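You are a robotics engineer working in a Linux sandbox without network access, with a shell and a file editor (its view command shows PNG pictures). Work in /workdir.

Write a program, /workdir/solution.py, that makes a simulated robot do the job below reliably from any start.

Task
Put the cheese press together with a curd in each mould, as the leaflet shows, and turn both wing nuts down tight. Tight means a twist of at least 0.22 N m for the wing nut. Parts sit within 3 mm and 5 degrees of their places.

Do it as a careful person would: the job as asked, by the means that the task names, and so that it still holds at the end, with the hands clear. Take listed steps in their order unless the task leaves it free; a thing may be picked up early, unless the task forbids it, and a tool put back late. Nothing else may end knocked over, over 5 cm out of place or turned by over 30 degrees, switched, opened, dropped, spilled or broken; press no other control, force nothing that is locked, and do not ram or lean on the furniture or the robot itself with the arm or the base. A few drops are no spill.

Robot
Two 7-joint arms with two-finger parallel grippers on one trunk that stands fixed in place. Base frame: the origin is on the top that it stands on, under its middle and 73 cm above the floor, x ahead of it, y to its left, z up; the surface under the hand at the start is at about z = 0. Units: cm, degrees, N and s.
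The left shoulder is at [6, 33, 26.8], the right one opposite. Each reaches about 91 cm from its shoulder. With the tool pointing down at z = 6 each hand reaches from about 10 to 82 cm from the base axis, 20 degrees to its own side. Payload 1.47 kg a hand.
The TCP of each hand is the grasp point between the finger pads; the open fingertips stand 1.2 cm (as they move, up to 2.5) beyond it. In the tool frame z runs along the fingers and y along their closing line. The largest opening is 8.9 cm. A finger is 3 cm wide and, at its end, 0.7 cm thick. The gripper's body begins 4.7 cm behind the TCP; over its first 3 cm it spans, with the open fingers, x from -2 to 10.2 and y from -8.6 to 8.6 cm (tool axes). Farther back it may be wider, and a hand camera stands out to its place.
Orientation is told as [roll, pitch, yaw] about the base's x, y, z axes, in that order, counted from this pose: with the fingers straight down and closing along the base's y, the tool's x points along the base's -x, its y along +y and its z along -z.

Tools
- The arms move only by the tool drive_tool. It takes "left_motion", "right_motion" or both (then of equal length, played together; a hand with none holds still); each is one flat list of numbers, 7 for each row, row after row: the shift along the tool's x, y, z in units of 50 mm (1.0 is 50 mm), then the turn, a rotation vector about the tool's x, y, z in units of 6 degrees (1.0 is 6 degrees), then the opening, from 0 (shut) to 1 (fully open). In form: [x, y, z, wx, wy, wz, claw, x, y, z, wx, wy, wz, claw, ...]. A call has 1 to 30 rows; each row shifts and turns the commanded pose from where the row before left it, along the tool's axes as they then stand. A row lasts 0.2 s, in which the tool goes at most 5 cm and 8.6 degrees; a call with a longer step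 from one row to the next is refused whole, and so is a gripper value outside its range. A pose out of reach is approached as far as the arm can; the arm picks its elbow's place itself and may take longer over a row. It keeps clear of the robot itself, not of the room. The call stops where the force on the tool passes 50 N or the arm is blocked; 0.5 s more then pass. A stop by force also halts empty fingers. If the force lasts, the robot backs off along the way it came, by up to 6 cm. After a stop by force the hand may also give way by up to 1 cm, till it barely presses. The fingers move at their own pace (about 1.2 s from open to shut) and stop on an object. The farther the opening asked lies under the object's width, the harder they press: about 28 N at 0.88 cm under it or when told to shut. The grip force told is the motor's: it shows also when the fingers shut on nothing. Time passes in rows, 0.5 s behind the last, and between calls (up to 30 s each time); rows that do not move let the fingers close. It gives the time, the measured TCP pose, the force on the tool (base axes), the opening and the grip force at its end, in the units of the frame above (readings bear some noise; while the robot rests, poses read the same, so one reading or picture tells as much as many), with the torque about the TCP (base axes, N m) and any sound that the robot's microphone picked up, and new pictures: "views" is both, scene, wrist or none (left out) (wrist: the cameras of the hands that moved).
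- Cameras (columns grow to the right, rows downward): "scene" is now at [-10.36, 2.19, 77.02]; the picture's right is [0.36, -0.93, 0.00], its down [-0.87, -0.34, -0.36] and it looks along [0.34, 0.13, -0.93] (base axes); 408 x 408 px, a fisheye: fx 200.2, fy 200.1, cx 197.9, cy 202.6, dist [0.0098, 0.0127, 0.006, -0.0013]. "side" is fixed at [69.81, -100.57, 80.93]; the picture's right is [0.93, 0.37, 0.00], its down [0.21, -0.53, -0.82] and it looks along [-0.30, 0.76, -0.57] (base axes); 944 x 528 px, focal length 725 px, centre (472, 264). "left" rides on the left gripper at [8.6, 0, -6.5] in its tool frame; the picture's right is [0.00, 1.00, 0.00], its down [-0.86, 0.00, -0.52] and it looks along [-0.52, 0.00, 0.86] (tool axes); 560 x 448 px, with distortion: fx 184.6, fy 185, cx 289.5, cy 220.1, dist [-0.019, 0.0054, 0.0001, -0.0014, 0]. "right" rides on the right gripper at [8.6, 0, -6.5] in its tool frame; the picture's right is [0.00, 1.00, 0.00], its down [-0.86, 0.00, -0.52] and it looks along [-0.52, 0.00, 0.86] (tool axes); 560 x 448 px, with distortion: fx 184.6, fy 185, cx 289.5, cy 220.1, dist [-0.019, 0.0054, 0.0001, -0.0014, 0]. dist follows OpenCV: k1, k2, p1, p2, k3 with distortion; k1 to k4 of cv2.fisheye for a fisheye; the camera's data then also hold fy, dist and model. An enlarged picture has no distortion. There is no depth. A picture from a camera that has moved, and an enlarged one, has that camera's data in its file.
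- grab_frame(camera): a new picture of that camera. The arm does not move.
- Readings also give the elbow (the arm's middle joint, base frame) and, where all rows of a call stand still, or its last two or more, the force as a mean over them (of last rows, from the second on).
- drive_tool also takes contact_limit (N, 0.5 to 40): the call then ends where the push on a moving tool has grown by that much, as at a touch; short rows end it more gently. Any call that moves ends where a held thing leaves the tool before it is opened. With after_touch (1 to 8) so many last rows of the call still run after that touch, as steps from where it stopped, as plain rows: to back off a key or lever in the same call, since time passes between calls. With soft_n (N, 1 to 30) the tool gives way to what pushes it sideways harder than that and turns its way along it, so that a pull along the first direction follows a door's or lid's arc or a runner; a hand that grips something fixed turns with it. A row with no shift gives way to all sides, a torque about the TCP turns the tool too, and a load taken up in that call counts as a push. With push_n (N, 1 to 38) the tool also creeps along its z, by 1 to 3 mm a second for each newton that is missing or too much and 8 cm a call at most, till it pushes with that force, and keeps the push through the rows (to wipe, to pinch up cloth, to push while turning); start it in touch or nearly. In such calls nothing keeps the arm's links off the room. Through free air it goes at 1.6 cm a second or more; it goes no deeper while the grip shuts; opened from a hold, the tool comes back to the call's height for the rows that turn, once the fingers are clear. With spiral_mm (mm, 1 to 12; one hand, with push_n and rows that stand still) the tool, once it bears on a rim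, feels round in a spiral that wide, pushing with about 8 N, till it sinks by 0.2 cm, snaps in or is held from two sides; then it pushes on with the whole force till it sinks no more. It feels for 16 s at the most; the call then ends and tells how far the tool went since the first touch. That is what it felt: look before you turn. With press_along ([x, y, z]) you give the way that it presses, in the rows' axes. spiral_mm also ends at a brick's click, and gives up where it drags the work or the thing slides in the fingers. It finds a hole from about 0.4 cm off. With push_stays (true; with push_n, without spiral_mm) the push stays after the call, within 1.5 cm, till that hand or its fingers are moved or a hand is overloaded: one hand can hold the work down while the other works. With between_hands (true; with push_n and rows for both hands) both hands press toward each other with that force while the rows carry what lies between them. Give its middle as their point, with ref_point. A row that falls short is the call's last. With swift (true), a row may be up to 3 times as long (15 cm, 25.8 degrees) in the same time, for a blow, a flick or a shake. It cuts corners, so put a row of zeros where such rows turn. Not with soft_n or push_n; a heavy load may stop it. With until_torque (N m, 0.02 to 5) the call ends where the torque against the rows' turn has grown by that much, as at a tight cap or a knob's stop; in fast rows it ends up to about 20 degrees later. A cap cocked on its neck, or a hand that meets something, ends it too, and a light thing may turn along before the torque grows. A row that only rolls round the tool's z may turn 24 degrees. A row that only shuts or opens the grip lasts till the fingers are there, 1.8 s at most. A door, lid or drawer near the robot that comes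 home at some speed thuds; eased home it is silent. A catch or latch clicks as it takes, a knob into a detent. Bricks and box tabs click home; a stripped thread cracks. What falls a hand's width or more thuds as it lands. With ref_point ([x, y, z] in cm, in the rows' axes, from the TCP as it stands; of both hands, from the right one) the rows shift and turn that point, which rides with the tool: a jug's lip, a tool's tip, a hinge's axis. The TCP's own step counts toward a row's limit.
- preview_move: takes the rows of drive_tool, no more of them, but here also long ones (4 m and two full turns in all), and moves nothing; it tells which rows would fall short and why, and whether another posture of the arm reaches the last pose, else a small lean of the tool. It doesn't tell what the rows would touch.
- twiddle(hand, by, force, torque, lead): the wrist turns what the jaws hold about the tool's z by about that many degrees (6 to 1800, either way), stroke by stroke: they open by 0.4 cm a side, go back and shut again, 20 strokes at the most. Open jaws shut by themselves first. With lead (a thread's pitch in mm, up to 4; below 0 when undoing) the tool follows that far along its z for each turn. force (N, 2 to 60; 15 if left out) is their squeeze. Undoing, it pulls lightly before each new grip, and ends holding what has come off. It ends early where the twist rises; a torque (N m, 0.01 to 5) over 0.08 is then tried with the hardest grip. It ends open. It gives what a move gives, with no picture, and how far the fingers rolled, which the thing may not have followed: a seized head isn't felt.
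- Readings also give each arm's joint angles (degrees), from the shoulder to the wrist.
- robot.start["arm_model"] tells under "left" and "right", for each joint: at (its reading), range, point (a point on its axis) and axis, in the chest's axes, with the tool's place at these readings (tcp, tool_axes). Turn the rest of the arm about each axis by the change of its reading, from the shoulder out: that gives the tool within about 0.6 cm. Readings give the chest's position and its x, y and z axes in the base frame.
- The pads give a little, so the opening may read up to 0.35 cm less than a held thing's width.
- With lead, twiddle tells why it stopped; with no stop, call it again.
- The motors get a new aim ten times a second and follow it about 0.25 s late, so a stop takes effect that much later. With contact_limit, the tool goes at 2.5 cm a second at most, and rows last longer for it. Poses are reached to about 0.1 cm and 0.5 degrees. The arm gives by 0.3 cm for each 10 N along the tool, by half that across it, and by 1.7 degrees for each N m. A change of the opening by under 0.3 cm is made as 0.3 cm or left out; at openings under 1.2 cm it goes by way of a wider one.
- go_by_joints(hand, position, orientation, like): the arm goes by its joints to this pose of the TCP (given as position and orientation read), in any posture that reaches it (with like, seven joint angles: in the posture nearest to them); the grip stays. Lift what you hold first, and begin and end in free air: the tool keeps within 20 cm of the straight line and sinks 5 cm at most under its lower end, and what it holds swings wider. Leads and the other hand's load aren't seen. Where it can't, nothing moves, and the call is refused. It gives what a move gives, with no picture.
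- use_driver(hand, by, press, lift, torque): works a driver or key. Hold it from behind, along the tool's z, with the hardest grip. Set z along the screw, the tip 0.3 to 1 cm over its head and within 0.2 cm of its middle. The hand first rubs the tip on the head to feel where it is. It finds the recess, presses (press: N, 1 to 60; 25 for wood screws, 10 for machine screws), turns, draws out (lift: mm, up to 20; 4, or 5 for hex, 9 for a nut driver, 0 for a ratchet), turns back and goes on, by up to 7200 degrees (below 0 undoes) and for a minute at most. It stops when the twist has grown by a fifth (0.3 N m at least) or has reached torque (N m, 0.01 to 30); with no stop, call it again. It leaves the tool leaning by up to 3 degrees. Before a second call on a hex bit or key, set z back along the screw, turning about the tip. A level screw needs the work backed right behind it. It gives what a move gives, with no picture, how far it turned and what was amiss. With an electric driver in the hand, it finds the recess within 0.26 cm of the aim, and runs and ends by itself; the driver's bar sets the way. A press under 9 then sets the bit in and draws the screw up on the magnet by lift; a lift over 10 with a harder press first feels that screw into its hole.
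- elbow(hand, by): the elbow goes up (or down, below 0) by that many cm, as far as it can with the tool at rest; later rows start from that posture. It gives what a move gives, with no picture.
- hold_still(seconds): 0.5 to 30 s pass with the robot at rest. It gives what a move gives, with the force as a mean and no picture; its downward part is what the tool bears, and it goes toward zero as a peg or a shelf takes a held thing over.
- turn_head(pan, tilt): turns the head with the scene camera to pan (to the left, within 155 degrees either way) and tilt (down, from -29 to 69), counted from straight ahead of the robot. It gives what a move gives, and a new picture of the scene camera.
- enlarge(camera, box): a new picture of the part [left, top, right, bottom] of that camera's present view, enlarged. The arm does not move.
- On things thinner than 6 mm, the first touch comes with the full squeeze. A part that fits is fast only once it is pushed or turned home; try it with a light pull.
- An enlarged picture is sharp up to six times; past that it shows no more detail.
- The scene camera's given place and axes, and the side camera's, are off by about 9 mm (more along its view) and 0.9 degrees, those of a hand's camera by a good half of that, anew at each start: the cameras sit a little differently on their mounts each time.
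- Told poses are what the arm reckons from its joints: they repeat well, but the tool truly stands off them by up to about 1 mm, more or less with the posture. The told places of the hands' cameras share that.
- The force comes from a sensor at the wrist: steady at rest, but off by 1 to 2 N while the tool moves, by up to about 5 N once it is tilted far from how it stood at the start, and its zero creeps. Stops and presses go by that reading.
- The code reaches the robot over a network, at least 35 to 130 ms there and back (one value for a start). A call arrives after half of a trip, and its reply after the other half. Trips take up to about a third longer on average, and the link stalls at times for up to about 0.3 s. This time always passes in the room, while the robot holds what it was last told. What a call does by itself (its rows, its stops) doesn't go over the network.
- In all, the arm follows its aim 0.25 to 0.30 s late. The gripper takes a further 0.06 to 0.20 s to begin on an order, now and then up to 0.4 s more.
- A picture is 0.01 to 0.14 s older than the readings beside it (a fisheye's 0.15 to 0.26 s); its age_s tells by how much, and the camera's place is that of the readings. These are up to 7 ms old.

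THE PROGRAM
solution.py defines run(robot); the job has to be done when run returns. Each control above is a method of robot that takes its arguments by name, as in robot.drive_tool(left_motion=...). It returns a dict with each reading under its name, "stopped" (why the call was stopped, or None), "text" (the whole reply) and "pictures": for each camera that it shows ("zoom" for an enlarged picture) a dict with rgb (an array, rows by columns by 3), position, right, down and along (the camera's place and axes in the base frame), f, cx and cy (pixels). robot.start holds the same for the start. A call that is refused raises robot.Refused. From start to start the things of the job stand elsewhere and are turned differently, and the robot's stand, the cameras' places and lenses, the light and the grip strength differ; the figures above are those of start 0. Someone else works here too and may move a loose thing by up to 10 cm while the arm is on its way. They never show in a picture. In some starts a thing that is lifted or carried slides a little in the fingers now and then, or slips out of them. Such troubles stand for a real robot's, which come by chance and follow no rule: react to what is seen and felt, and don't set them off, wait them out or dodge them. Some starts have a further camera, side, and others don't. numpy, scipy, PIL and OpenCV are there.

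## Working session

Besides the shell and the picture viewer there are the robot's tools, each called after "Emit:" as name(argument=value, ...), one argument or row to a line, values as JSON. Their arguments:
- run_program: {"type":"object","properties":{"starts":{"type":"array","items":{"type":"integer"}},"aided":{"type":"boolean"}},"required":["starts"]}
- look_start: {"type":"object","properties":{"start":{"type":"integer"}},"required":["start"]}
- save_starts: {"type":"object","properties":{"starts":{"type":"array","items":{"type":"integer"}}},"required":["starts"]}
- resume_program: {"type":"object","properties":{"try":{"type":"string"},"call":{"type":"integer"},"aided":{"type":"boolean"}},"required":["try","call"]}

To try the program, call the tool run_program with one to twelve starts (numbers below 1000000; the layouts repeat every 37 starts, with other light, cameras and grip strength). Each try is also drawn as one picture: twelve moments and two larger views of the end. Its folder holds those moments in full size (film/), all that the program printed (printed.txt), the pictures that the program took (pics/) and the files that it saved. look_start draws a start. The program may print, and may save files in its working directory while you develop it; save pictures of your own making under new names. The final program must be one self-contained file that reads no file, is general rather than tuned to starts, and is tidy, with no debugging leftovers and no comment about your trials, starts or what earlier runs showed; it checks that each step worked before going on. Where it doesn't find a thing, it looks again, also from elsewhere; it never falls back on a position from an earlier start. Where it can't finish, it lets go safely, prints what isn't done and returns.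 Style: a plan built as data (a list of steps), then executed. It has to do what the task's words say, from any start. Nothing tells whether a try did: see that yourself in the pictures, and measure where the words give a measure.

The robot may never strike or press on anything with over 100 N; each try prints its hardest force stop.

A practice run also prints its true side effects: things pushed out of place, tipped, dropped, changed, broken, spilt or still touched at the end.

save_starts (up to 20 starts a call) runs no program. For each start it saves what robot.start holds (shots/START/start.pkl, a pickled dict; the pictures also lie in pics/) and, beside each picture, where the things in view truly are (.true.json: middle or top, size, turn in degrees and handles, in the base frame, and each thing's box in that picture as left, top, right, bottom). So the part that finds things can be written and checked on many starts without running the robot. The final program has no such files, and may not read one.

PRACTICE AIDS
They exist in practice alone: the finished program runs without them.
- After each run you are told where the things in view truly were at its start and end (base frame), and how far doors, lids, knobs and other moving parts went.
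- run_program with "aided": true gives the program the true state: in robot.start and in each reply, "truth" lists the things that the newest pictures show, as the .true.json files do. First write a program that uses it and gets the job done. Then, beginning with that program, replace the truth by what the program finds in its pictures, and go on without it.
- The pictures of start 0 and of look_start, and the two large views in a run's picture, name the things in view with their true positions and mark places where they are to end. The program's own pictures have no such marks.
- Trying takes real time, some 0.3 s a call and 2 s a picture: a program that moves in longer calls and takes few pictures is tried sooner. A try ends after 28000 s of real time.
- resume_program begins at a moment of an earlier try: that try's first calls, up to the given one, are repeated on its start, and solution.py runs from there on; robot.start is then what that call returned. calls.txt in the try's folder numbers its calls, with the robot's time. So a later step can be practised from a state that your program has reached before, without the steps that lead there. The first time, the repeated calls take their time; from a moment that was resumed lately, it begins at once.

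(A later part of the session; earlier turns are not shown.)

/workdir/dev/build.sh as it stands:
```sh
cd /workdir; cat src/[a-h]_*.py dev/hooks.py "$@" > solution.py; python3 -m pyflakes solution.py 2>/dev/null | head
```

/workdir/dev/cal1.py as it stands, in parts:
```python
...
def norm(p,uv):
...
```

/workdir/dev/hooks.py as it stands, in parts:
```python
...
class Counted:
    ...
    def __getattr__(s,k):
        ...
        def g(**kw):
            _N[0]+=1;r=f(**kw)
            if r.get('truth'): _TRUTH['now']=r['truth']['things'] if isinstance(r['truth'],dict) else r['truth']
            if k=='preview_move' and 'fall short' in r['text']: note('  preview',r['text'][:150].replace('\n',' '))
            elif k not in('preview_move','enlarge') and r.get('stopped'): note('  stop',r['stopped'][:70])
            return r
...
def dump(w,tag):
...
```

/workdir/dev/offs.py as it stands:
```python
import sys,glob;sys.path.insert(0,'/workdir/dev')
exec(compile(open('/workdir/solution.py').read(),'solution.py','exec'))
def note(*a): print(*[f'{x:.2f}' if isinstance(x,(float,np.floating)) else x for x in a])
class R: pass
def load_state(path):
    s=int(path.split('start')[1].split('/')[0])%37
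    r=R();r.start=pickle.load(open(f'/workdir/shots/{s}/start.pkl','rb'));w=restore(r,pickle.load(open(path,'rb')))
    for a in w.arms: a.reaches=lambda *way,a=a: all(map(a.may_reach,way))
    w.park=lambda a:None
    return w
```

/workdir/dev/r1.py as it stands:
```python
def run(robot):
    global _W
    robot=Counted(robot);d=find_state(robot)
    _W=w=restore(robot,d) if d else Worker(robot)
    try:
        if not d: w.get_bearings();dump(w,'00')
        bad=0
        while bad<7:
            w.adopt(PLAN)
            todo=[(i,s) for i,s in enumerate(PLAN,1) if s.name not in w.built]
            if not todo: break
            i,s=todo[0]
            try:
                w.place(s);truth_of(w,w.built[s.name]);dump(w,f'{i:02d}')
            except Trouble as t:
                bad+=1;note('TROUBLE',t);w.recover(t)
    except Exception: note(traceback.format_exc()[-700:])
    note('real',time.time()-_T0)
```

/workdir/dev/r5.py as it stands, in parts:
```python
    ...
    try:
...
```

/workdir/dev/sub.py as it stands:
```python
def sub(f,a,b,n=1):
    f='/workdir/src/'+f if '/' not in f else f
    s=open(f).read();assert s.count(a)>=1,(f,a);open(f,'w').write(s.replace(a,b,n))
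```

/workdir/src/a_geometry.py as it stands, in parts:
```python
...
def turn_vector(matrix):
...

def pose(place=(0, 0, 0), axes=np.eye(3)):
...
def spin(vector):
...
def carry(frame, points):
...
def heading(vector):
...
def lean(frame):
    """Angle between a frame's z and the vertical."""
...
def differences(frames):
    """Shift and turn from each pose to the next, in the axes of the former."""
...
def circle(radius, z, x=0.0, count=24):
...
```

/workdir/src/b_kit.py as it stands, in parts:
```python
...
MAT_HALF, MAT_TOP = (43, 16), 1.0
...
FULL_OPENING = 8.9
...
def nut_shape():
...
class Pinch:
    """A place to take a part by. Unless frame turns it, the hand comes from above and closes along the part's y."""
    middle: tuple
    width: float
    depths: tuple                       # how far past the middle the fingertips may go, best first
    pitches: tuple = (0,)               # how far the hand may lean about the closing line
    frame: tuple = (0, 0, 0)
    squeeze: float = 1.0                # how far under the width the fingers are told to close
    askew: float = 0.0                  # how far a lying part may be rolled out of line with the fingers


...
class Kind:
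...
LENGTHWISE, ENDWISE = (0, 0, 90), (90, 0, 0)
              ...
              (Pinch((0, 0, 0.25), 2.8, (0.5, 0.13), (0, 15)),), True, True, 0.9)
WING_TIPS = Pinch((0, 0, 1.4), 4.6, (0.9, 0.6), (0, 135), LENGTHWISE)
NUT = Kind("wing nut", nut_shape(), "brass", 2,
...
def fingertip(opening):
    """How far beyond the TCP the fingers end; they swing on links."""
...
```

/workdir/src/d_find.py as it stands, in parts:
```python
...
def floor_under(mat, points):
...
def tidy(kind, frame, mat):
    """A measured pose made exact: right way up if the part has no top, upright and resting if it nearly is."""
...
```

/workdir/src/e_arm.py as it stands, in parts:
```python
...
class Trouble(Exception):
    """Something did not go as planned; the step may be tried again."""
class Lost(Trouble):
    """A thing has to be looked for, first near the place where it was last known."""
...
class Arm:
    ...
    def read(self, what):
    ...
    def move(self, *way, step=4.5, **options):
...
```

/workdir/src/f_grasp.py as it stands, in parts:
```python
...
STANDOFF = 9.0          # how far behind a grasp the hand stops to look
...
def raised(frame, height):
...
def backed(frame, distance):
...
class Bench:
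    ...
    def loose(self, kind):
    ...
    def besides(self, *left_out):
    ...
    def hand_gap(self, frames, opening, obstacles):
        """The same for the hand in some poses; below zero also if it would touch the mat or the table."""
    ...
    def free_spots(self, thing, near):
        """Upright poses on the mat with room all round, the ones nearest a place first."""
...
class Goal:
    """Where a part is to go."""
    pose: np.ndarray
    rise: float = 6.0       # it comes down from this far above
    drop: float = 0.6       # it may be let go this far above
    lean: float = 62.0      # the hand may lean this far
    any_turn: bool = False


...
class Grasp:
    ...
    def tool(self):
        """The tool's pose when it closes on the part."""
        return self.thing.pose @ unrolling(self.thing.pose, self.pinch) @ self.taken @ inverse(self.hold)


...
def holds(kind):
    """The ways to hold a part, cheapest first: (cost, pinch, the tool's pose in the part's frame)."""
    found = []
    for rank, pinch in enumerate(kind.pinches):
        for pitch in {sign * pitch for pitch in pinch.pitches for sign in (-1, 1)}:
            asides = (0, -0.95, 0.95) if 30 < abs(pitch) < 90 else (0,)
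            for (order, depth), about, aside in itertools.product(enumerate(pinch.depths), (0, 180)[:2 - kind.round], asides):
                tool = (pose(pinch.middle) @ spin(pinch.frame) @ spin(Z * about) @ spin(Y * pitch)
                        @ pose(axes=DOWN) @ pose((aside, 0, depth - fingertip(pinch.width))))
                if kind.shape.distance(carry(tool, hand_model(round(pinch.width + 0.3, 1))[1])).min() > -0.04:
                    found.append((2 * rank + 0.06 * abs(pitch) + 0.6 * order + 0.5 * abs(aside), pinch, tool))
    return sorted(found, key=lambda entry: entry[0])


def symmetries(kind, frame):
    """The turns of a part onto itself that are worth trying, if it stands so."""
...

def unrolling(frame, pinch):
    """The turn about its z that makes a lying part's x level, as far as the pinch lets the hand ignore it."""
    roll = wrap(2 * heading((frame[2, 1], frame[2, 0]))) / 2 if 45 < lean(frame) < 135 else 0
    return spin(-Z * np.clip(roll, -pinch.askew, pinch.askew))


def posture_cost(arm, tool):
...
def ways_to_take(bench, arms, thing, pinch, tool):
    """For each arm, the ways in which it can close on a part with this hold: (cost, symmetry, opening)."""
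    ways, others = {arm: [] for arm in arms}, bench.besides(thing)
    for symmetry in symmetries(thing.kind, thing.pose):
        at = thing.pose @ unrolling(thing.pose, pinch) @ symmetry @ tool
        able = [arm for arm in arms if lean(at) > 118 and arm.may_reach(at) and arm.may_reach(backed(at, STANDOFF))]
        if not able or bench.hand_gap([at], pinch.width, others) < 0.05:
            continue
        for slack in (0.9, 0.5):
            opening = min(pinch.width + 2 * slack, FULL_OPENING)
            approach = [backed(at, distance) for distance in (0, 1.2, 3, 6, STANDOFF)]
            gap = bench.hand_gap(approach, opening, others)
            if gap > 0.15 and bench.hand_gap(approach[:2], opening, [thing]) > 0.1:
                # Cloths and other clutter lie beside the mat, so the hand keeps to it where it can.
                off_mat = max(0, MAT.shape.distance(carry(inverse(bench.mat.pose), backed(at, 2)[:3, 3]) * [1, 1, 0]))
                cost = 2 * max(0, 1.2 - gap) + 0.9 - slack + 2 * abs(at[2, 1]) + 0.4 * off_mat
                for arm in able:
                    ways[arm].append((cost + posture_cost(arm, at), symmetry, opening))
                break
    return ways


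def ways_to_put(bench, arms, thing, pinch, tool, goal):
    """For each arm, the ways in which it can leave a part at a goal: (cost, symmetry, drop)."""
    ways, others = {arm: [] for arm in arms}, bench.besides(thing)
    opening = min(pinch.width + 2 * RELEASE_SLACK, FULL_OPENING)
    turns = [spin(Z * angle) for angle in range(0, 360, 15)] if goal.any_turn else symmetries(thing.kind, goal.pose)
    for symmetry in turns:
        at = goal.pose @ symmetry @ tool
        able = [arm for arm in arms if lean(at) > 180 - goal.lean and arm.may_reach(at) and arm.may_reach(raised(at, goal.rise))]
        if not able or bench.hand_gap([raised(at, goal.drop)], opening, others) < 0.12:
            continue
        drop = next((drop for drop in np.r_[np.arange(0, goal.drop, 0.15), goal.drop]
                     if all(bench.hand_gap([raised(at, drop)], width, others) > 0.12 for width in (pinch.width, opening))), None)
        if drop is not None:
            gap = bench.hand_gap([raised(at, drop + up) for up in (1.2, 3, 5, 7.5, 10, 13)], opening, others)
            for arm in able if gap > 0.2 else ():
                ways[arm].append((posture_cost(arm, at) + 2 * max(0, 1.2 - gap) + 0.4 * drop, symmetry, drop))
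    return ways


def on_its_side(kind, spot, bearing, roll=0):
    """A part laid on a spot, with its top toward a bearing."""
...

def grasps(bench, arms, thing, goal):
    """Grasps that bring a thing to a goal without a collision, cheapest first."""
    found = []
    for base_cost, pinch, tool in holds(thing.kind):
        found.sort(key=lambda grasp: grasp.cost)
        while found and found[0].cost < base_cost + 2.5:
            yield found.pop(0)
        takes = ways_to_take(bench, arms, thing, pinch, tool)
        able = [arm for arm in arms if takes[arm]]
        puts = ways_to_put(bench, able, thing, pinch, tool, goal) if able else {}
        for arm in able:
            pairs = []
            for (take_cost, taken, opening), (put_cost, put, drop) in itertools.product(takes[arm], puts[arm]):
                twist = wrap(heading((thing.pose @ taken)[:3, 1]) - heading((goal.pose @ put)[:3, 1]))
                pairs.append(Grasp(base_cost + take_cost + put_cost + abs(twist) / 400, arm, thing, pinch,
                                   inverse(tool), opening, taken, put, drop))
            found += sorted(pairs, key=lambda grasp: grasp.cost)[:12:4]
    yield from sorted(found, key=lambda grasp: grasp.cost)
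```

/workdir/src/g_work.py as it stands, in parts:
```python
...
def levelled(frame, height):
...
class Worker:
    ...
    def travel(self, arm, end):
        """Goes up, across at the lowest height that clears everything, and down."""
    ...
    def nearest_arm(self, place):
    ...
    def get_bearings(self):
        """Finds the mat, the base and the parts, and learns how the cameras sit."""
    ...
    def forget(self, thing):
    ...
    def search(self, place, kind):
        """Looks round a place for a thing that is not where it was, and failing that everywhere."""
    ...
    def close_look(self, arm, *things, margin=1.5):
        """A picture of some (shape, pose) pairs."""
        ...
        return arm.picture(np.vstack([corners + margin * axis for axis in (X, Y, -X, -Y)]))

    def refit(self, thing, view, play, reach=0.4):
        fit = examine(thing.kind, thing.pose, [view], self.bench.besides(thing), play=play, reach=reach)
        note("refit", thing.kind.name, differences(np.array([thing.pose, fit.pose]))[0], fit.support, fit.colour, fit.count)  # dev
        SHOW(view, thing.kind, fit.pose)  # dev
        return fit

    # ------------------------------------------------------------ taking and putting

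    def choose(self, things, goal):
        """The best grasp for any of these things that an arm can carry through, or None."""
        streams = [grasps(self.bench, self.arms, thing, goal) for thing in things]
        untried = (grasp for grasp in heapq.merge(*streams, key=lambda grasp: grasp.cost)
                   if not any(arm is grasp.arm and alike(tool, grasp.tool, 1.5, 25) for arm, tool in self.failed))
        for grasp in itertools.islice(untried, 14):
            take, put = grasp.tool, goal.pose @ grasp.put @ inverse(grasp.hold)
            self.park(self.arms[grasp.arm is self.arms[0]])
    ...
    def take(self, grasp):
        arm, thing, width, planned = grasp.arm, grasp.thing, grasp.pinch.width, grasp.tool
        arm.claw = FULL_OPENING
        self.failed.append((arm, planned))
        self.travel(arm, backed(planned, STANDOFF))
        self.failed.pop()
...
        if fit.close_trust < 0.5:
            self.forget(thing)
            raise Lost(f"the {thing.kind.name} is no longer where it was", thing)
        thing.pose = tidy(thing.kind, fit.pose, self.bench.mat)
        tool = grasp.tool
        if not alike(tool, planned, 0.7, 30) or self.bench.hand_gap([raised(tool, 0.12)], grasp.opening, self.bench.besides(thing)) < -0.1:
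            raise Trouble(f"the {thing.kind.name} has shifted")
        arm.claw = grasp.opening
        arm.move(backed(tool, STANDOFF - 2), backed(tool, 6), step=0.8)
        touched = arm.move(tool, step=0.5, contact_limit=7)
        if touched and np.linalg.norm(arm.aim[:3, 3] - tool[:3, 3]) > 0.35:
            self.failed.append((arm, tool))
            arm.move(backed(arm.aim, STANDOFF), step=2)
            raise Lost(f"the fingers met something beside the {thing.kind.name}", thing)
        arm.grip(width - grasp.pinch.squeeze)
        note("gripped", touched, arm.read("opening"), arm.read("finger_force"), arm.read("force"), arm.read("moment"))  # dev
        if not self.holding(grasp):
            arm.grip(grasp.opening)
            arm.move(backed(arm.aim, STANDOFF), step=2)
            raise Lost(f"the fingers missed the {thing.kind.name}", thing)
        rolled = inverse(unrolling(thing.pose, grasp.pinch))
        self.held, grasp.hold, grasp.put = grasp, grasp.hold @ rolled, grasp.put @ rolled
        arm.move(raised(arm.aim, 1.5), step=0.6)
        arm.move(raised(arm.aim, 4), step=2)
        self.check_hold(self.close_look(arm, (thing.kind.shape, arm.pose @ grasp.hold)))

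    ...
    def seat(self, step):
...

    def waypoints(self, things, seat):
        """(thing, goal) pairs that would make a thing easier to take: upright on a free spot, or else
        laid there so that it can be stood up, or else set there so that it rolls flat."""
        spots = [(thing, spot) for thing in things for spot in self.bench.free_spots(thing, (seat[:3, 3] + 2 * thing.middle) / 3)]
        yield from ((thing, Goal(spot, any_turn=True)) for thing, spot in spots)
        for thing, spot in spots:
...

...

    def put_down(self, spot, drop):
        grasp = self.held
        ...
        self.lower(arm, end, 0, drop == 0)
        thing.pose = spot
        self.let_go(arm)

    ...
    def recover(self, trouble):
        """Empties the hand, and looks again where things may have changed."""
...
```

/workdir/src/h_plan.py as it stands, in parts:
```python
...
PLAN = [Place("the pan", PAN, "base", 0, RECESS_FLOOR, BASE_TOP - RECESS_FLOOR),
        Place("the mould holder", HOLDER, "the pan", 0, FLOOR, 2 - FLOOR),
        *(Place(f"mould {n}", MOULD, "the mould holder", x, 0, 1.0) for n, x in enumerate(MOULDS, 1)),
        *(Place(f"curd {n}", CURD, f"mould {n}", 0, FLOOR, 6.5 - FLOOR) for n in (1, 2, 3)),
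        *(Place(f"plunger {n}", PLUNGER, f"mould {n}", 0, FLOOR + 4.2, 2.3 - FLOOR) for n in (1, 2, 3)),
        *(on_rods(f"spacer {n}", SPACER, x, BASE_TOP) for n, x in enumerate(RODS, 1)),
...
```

View /tmp/m.jpg

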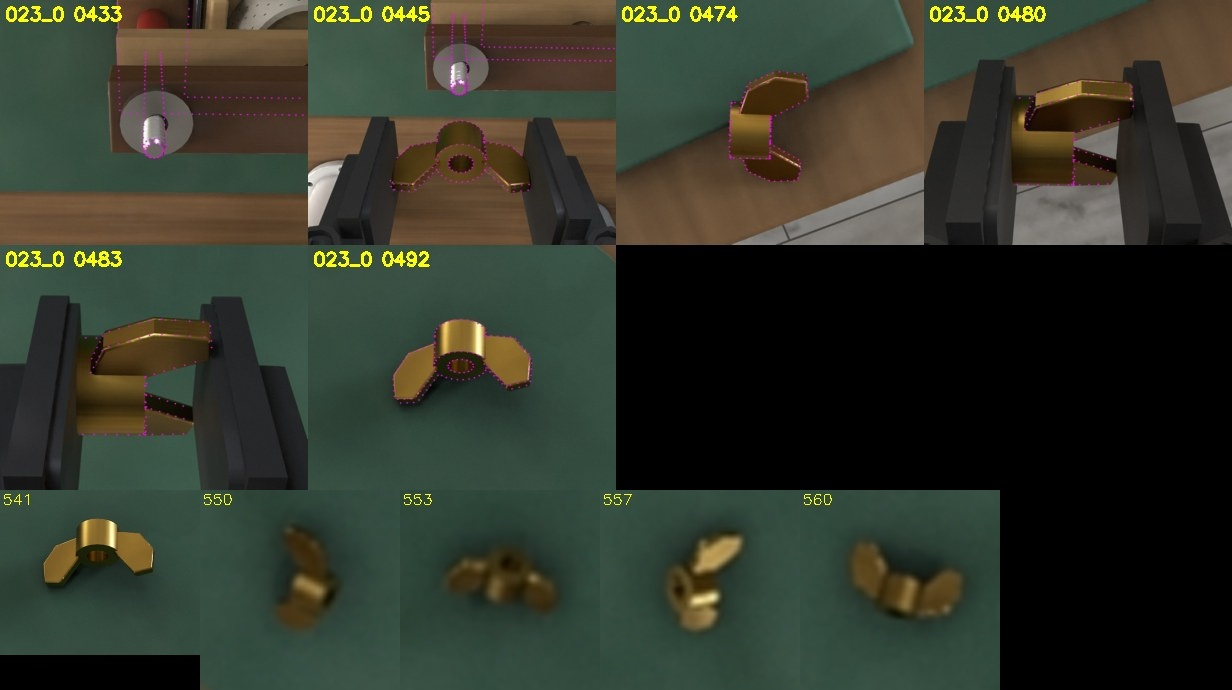

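```bash
cd /workdir
python3 - <<'E'
exec(open('dev/sub.py').read())
s=open('src/b_kit.py').read()
a=s.index('WING_TIPS = ');b=s.index('PARTS = ')
s=s[:a]+'''WING_TIPS = Pinch((0, 0, 1.4), 4.6, (0.9, 0.6), (0, 90, 135), LENGTHWISE)
NUT = Kind("wing nut", nut_shape(), "brass", 2,
           (WING_TIPS, Pinch((0, 0, 1.35), 4.6, (0.4, 0.3), (63,), LENGTHWISE, aside=1.1),
            Pinch((0, 0, 1.14), 2.28, (0.72, 0.55), (0,), ENDWISE, askew=21),
            Pinch((1.75, 0, 1.4), 0.3, (0.7,), (33, 45, 57, 90)),
            Pinch((0, 0, 1.4), 4.6, (0.62, 0.55, 0.4), (32,), LENGTHWISE, askew=21)))
# A lying nut rolls onto one wing. Pressed over the rim of its hub, it rests level on both, and can be stood up:
# from a tilt that a hand can give it, it rocks upright.
PRESSED_OVER = pose((0, -0.86, 1.23)) @ spin(X * 34) @ pose((0, 0.86, -1.23))
TILTED = pose((0, -0.86, 0)) @ spin(X * 28) @ pose((0, 0.86, 0))
'''+s[b:]
open('src/b_kit.py','w').write(s)
sub('b_kit.py','''    askew: float''','''    aside: float = 0.95                 # how far off the pads' middle a leaning hand may take it
    askew: float''')
sub('f_grasp.py','(0, -0.95, 0.95)','(0, -pinch.aside, pinch.aside)')
E
bash dev/build.sh dev/r5.py; cat > /tmp/t.py <<'E'
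exec(open('/workdir/dev/offs.py').read())
w=load_state('/workdir/runs/014_start0/state_17.pkl')
n=w.bench.loose(NUT)[0];seat=w.seat(PLAN[-2])
spot=w.bench.free_spots(n,n.middle)[0]
for b in (180,135,90,45,0,-45,-90,-135):
  n.pose=on_its_side(NUT,spot,b)@PRESSED_OVER
  c=carry(n.pose,NUT.shape.corners)[:,2]
  t=time.time();print(b,lean(n.pose),np.sort(c)[:8],carry(n.pose,[2.3,0,1.32]))
  for k in range(0,360,45):
    g=w.choose([n],Goal(spot@spin(Z*k)@TILTED))
    if g: break
  print(time.time()-t)
E
python3 /tmp/t.py
```

```text
180 124.0 [1.   1.02 1.02 1.02 1.02 1.06 1.06 1.1 ] [ 45.43 -28.22   1.66]
0.497661828994751
135 124.0 [1.   1.02 1.02 1.02 1.02 1.06 1.06 1.1 ] [ 44.   -27.09   1.66]
0.29225659370422363
90 124.0 [1.   1.02 1.02 1.02 1.02 1.06 1.06 1.1 ] [ 43.78 -25.27   1.66]
grasp left wing nut 17.69 [ 69.77 -54.94   3.54 -61.    -0.   -35.06] [  70.56  -56.63    3.54    0.08  -35.   -123.24] [0.1  0.   2.53] 6.40 0.30
0.10046863555908203
45 124.0 [1.   1.02 1.02 1.02 1.02 1.06 1.06 1.1 ] [ 44.91 -23.84   1.66]
0.18854713439941406
0 124.0 [1.   1.02 1.02 1.02 1.02 1.06 1.06 1.1 ] [ 46.72 -23.62   1.66]
0.17306160926818848
-45 124.0 [1.   1.02 1.02 1.02 1.02 1.06 1.06 1.1 ] [ 48.16 -24.75   1.66]
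grasp right wing nut 10.38 [ 41.77   7.98   3.54  43.13  43.13 127.02] [  39.67    8.97    3.54   24.81  -24.69 -143.83] [0.1  0.   2.53] 6.40 0.30
0.10007262229919434
-90 124.0 [1.   1.02 1.02 1.02 1.02 1.06 1.06 1.1 ] [ 48.38 -26.57   1.66]
0.23754549026489258
-135 124.0 [1.   1.02 1.02 1.02 1.02 1.06 1.06 1.1 ] [ 47.25 -28.     1.66]
grasp right wing nut 9.84 [ 39.23   8.5    3.54  43.13 -43.13  36.5 ] [  39.67    8.97    3.54   24.81  -24.69 -143.83] [0.1  0.   2.53] 6.40 0.30
0.09868121147155762
```

```bash
cd /workdir; python3 - <<'E'
exec(open('dev/sub.py').read())
f='f_grasp.py';g='g_work.py'
sub(f,'''    any_turn: bool = False
''','''    turns: tuple = ()       # the ways in which it may be turned there, if not just those onto itself


def standing(kind, spot):
    """The goal of standing on a spot, facing any way."""
    turns = [spin(Z * angle) for angle in range(0, 360, 15)]
    return Goal(spot, turns=(*turns, *(one @ TILTED for one in turns if kind is NUT)))
''')
sub(f,'''    turns = [spin(Z * angle) for angle in range(0, 360, 15)] if goal.any_turn else symmetries(thing.kind, goal.pose)
    for symmetry in turns:''','''    for symmetry in goal.turns or symmetries(thing.kind, goal.pose):''')
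sub(f,'''                ways[arm].append((posture_cost(arm, at) + 2 * max(0, 1.2 - gap) + 0.4 * drop, symmetry, drop))''','''                cost = posture_cost(arm, at) + 2 * max(0, 1.2 - gap) + 0.4 * drop + 30 * (1 - abs(symmetry[2, 2]))
                ways[arm].append((cost, symmetry, drop))''')
sub(f,'''def unrolling(frame, pinch):
    """The turn about its z that makes a lying part's x level, as far as the pinch lets the hand ignore it."""''','''def unrolling(frame, limit):
    """The turn about its z, up to a limit, that makes a lying part's x level."""''')
sub(f,'-pinch.askew, pinch.askew','-limit, limit')
sub(f,'unrolling(self.thing.pose, self.pinch)','unrolling(self.thing.pose, self.pinch.askew)')
sub(f,'unrolling(thing.pose, pinch)','unrolling(thing.pose, pinch.askew)')
sub(g,'unrolling(thing.pose, grasp.pinch)','unrolling(thing.pose, grasp.pinch.askew)')
sub(f,'''def grasps(bench''','''def laid_level(nut):
    """A lying nut's pose, had it not rolled, with its y up."""
    frame = nut @ unrolling(nut, 90)
    return frame @ spin(Z * 180 * (frame[2, 1] < 0))


def grasps(bench''')
s=open('src/g_work.py').read()
a=s.index('    def waypoints(');b=s.index('    def put_down(')
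s=s[:a]+'''    def can_stand(self, thing, frame, spot):
        """Whether the nearest hand could stand a thing up on a spot, if it lay in this pose."""
        arm, present, thing.pose = self.nearest_arm(spot[:3, 3]), thing.pose, frame
        found = any(grasps(self.bench, [arm], thing, standing(thing.kind, spot)))
        thing.pose = present
        return found

    def waypoints(self, spots):
        """(thing, goal) pairs that would lay a thing on a free spot so that it can be stood up, or else
        set a nut there so that it rolls flat."""
        for (thing, spot), aside in itertools.product(spots, (45, -45, 0, 90, -90)):
            laid = on_its_side(thing.kind, spot, heading(self.nearest_arm(spot[:3, 3]).shoulder - spot[:3, 3]) + aside)
            if thing.kind.shape.reach < 6 and self.can_stand(thing, laid @ PRESSED_OVER if thing.kind is NUT and PRESS else laid, spot):
                yield thing, Goal(laid, drop=0.3)
        for roll, (thing, spot), bearing in itertools.product((35, -35, 55, -55), spots, (180, 90, -90, 0)):
            if thing.kind is NUT and abs(thing.pose[2, 0]) > 0.4:
                yield thing, Goal(on_its_side(NUT, spot, bearing, roll), drop=0.3)

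    def shift(self, thing, goal):
        """Moves a thing to a goal on the mat, if a hand can."""
        grasp = self.choose([thing], goal)
        if grasp:
            self.take(grasp)
            self.put_down(goal.pose @ grasp.put, grasp.drop)
            if abs(goal.pose[2, 0]) > 0.4:
                self.forget(thing)
                self.search(thing.middle, thing.kind)
        return grasp is not None

    def rearrange(self, things, seat):
        """Makes one of these things easier to take, for no hand can bring any to its seat as it is."""
        spots = [(thing, spot) for thing in things
                 for spot in self.bench.free_spots(thing, (seat[:3, 3] + 3 * thing.middle) / 4)]
        if not (any(self.shift(thing, standing(thing.kind, spot)) for thing, spot in spots)
                or PRESS and any(self.press_over(thing, spot) for thing, spot in spots if thing.kind is NUT)
                or any(self.shift(thing, goal) for thing, goal in self.waypoints(spots))):
            self.failed.clear()
            raise Trouble(f"no hand can take a {things[0].kind.name}")

    def press_over(self, nut, spot):
        """Presses a lying nut over onto both its wings, if it can then be stood up on the spot."""
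        arm, opening = self.nearest_arm(nut.middle), 2.8

        def tool(about):
            over_wings = pose((0, fingertip(opening) - 0.36, 3.3), np.array([Z, X, -Y]).T * [-1, 1, 1])
            return laid_level(nut.pose) @ over_wings @ spin(Z * about)

        about = min((0, 180), key=lambda about: posture_cost(arm, tool(about)))
        if not (abs(lean(nut.pose) - 90) < 12 and floor_under(self.bench.mat, nut.middle + circle(4, 0)).all()
                and self.bench.hand_gap([tool(about)], opening, self.bench.besides(nut)) > 0.3
                and self.can_stand(nut, laid_level(nut.pose) @ PRESSED_OVER, spot)):
            return False
        arm.claw = FULL_OPENING
        self.travel(arm, backed(tool(about), STANDOFF))
        self.inspect(arm, nut)
        arm.claw = opening
        arm.move(backed(tool(about), STANDOFF - 2), backed(tool(about), 2.5), step=0.8)
        touched = arm.move(tool(about), step=0.2, contact_limit=5)
        note("pressed", touched, (arm.pose - tool(about))[2, 3], arm.read("force"))  # dev
        arm.move(raised(arm.aim, 1), step=0.25)
        arm.claw = FULL_OPENING
        arm.move(raised(arm.aim, 7), step=1.5)
        nut.pose = laid_level(nut.pose) @ PRESSED_OVER
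        self.inspect(arm, nut)
        return True

'''+s[b:]
open('src/g_work.py','w').write(s)
sub(g,'''        sway = 0.01 if lean(thing.pose) < 0.01 else 9
        fit = self.refit(thing, self.close_look(arm, (thing.kind.shape, thing.pose)), (0.5, 0.5, 0.05, sway, sway, 5), 0.6)
        if fit.close_trust < 0.5:
            self.forget(thing)
            raise Lost(f"the {thing.kind.name} is no longer where it was", thing)
        thing.pose = tidy(thing.kind, fit.pose, self.bench.mat)
''','''        self.inspect(arm, thing)
''')
sub(g,'''    # ------------------------------------------------------------ taking and putting
''','''    def inspect(self, arm, thing):
        """Measures a loose thing from close by."""
        sway = 0.01 if lean(thing.pose) < 0.01 else 9
        view = self.close_look(arm, (thing.kind.shape, thing.pose))
        fit = self.refit(thing, view, (0.5, 0.5, 0.05, sway, sway, 5), 0.6)
        if fit.close_trust < 0.5:
            self.forget(thing)
            raise Lost(f"the {thing.kind.name} is no longer where it was", thing)
        thing.pose = tidy(thing.kind, fit.pose, self.bench.mat)

    # ------------------------------------------------------------ taking and putting
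''')
sub(g,'''        thing.pose = spot
''','''        thing.pose = spot if lean(spot) > 45 else levelled(spot, MAT_TOP)
''')
sub('dev/hooks.py',"""            if r.get('truth')""","""            if k=='enlarge' and _W and DELTA:
                a=[a for a in _W.arms if a.name==kw['camera']][0];note('  delta',differences(np.array([pose(a.aim[:3,3]),pose(a.pose[:3,3])]))[0,:3],turn_vector(a.pose[:3,:3]@a.aim[:3,:3].T))
            if r.get('truth')""")
sub('dev/hooks.py','_S={}','_S={};PRESS=True;DELTA=False')
open('dev/r6.py','w').write('''def run(robot):
    global _W,PRESS,DELTA
    robot=Counted(robot)
    _W=w=Worker(robot)
    try:
        w.get_bearings();dump(w,'00');DELTA=True
        pp=list(NUT.pinches);seat=w.seat(PLAN[0]);stood=0
        for k in range(16):
            PRESS=stood%2==0
            object.__setattr__(NUT,'pinches',tuple(pp[:4] if PRESS else pp));holds.cache_clear()
            try:
                nuts=w.bench.loose(NUT);up=[n for n in nuts if lean(n.pose)<20];ly=[n for n in nuts if n not in up]
                if ly:
                    note('== rearrange',PRESS,[(round(lean(n.pose)),round(n.pose[2,0],2)) for n in ly]);w.rearrange(ly,seat)
                    for n in ly:
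                        if lean(n.pose)<20 and n in w.bench.things:
                            w.inspect(min(w.arms,key=lambda a:np.linalg.norm(a.aim[:3,3]-n.middle)),n);stood+=1;note('== STOOD',PRESS)
                    if stood>=3: break
                else:
                    object.__setattr__(NUT,'pinches',tuple(pp));holds.cache_clear();PRESS=True
                    note('== lay',any(w.shift(t,g) for t,g in w.waypoints([(t,s) for t in up for s in w.bench.free_spots(t,t.middle)])))
            except Trouble as t:
                note('== TROUBLE',t);dump(w,f't{k}');w.recover(t)
    except Exception: note('==',traceback.format_exc()[-700:])
    note('real',time.time()-_T0)
''')
E
bash dev/build.sh dev/r6.py; cat > /tmp/t.py <<'E'
exec(open('/workdir/dev/offs.py').read())
w=load_state('/workdir/runs/014_start0/state_17.pkl')
n=w.bench.loose(NUT)[0];seat=w.seat(PLAN[-2])
object.__setattr__(NUT,'pinches',NUT.pinches[:4])
spot=w.bench.free_spots(n,n.middle)[0]
for b in range(-180,180,30):
  t=time.time();print(b,w.can_stand(n,on_its_side(NUT,spot,b)@PRESSED_OVER,spot),round(time.time()-t,2),end='; ')
n.pose=on_its_side(NUT,spot,-135,17)
T=laid_level(n.pose)@pose((0, fingertip(2.8) - 0.36, 3.3), np.array([Z, X, -Y]).T * [-1, 1, 1]);print(T,np.linalg.det(T))
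E
python3 /tmp/t.py
```

```text
-180 False 0.09; -150 False 0.01; -120 True 0.24; -90 False 0.02; -60 True 0.23; -30 False 0.02; 0 False 0.01; 30 False 0.01; 60 False 0.02; 90 True 0.23; 120 False 0.03; 150 False 0.03; [[  0.71   0.71  -0.    44.55]
 [  0.71  -0.71  -0.   -27.45]
 [ -0.    -0.    -1.     3.98]
 [  0.     0.     0.     1.  ]] 1.0000000000000004
```

```bash
cd /workdir && ls && ls runs && wc -l src/* dev/*.py && cat dev/r6.py && cat dev/hooks.py
```

```text
dev
pics
runs
shots
solution.py
src
start0
tmp
003_start0
004_start0
005_start0
006_start0
007_start0
008_start0
008_start30
008_start6
008_start8
009_start0
009_start15
009_start16
009_start27
009_start29
009_start30
009_start31
009_start8
010_start0
010_start27
010_start8
011_start0
011_start27
012_start0
013_start0
013_start27
013_start8
014_start0
014_start27
014_start8
015_start0
016_start0
017_start0
018_start0
019_start0
020_start0
021_start0
022_start0
023_start0
   191 src/a_geometry.py
   170 src/b_kit.py
   156 src/c_fit.py
   222 src/d_find.py
   170 src/e_arm.py
   213 src/f_grasp.py
   562 src/g_work.py
    22 src/h_plan.py
    22 dev/cal0.py
    44 dev/cal1.py
    31 dev/col.py
    16 dev/crop.py
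     8 dev/data.py
    20 dev/det.py
    20 dev/devcam.py
    30 dev/dims.py
    40 dev/e1.py
    41 dev/e2.py
    39 dev/e3.py
    58 dev/explib.py
     3 dev/hl.py
    53 dev/hooks.py
    31 dev/m2.py
     7 dev/m3.py
    26 dev/m4.py
    55 dev/meas.py
    11 dev/mont.py
    15 dev/nuthead.py
    22 dev/off.py
    10 dev/offs.py
    11 dev/ov.py
    10 dev/ovs.py
    20 dev/plan_test.py
    18 dev/r1.py
    20 dev/r2.py
    36 dev/r3.py
    35 dev/r4.py
    25 dev/r5.py
    25 dev/r6.py
     3 dev/sub.py
     7 dev/truth.py
  2518 total
def run(robot):
    global _W,PRESS,DELTA
    robot=Counted(robot)
    _W=w=Worker(robot)
    try:
        w.get_bearings();dump(w,'00');DELTA=True
        pp=list(NUT.pinches);seat=w.seat(PLAN[0]);stood=0
        for k in range(16):
            PRESS=stood%2==0
            object.__setattr__(NUT,'pinches',tuple(pp[:4] if PRESS else pp));holds.cache_clear()
            try:
                nuts=w.bench.loose(NUT);up=[n for n in nuts if lean(n.pose)<20];ly=[n for n in nuts if n not in up]
                if ly:
                    note('== rearrange',PRESS,[(round(lean(n.pose)),round(n.pose[2,0],2)) for n in ly]);w.rearrange(ly,seat)
                    for n in ly:
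                        if lean(n.pose)<20 and n in w.bench.things:
                            w.inspect(min(w.arms,key=lambda a:np.linalg.norm(a.aim[:3,3]-n.middle)),n);stood+=1;note('== STOOD',PRESS)
                    if stood>=3: break
                else:
                    object.__setattr__(NUT,'pinches',tuple(pp));holds.cache_clear();PRESS=True
                    note('== lay',any(w.shift(t,g) for t,g in w.waypoints([(t,s) for t in up for s in w.bench.free_spots(t,t.middle)])))
            except Trouble as t:
                note('== TROUBLE',t);dump(w,f't{k}');w.recover(t)
    except Exception: note('==',traceback.format_exc()[-700:])
    note('real',time.time()-_T0)


# ---- dev hooks
import pickle, time, traceback, os
np.set_printoptions(precision=2,suppress=True,linewidth=250)
_F=None;_T0=time.time();_W=None;_N=[0]
def note(*a):
    global _F
    if _F is None:_F=open('out.txt','w')
    c=_W.link.reply['clock'] if _W else 0
    print(f'{c:6.1f} #{_N[0]}',*[f'{x:.2f}' if isinstance(x,(float,np.floating)) else x for x in a],file=_F,flush=True)
def DEBUG(kind,rated,g): note('  detect',kind.name,' '.join(f'({f.trust:.2f} m{m:.2f} n{f.count} {f.pose[:3,3].round().astype(int)} {lean(f.pose):.0f})' for f,(_,m) in list(zip(rated,g))[:4]))
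_S={};PRESS=True;DELTA=False
def SHOW(view,kind,fr):
    im=_S.get(id(view))
    if im is None or im[0] is not view: _S.clear();im=_S[id(view)]=(view,view.rgb[...,::-1].copy(),_N[0])
    sh=kind.shape;P=carry(fr,sh.outline(carry(inverse(fr),view.eye)));ok=view.open_to(P,[(sh,fr,-.03)])
    for u in view.project(P[ok])[0]: cv2.circle(im[1],tuple(np.round(u*16).astype(int).tolist()),14,(255,0,255),-1,cv2.LINE_AA,4)
    cv2.imwrite(f'ov_{im[2]:04d}.jpg',im[1])
_TRUTH={}
def truth_of(w,thing):
    T=[t for t in _TRUTH.get('now',[]) if np.linalg.norm(np.array(t['centre'])-thing.middle)<1.5 and t['name'].split()[-1][:4] in thing.kind.name+' round']
    note('  truth',thing.middle,[(t['name'],t['centre'],t['foot_top_z'],t['tilt'],t['yaw']) for t in T])
class Counted:
    def __init__(s,r): s._r=r;s.start=r.start;s.Refused=r.Refused
    def __getattr__(s,k):
        f=getattr(s._r,k)
        def g(**kw):
            _N[0]+=1;r=f(**kw)
            if k=='enlarge' and _W and DELTA:
                a=[a for a in _W.arms if a.name==kw['camera']][0];note('  delta',differences(np.array([pose(a.aim[:3,3]),pose(a.pose[:3,3])]))[0,:3],turn_vector(a.pose[:3,:3]@a.aim[:3,:3].T))
            if r.get('truth'): _TRUTH['now']=r['truth']['things'] if isinstance(r['truth'],dict) else r['truth']
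            if k=='preview_move' and 'fall short' in r['text']: note('  preview',r['text'][:150].replace('\n',' '))
            elif k not in('preview_move','enlarge') and r.get('stopped'): note('  stop',r['stopped'][:70])
            return r
        return g
KINDS={k.name:k for k in(BASE,*PARTS)}
def dump(w,tag):
    b=w.bench
    pickle.dump(dict(call=_N[0],tag=tag,key=KEY(w.link.reply),mat=b.mat.pose,things=[(t.kind.name,t.pose,t.placed) for t in b.things],built={k:b.things.index(t) for k,t in w.built.items()},
        arms=[dict(correction=a.correction,bias=a.bias,aim=a.aim,claw=a.claw,lens={**a.lens,'rgb':np.zeros(a.lens['rgb'].shape[:2]+(0,),np.uint8)}) for a in w.arms]),open(f'state_{tag}.pkl','wb'))
    note('=====',tag)
def KEY(r): return np.r_[r['left_joint angles'],r['right_joint angles'],r['left_position'],r['right_position'],r['clock']/10]
def find_state(robot):
    import glob
    if robot.start['clock']<1: return None
    best=min(((np.abs(d['key']-KEY(robot.start)).max(),i,d) for i,f in enumerate(sorted(glob.glob('/workdir/runs/*/state_*.pkl'))[::-1][:400]) for d in [pickle.load(open(f,'rb'))] if 'key' in d),key=lambda e:e[:2])
    note('resume',best[0],best[2]['tag']);return best[2]
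def restore(robot,d):
    robot.start=dict(robot.start);robot.start['pictures']={n:a['lens'] for n,a in zip(('left','right'),d['arms'])}
    robot.start['pictures']={n:{**p,'rgb':np.zeros(p['rgb'].shape[:2]+(3,),np.uint8)} for n,p in robot.start['pictures'].items()};w=Worker(robot);w.bench=Bench(d['mat']);w.bench.things=[Thing(KINDS[n],p,pl) for n,p,pl in d['things']];w.built={k:w.bench.things[i] for k,i in d['built'].items()}
    for a,x in zip(w.arms,d['arms']): a.__dict__.update(x)
    _N[0]=d['call'];return w
```

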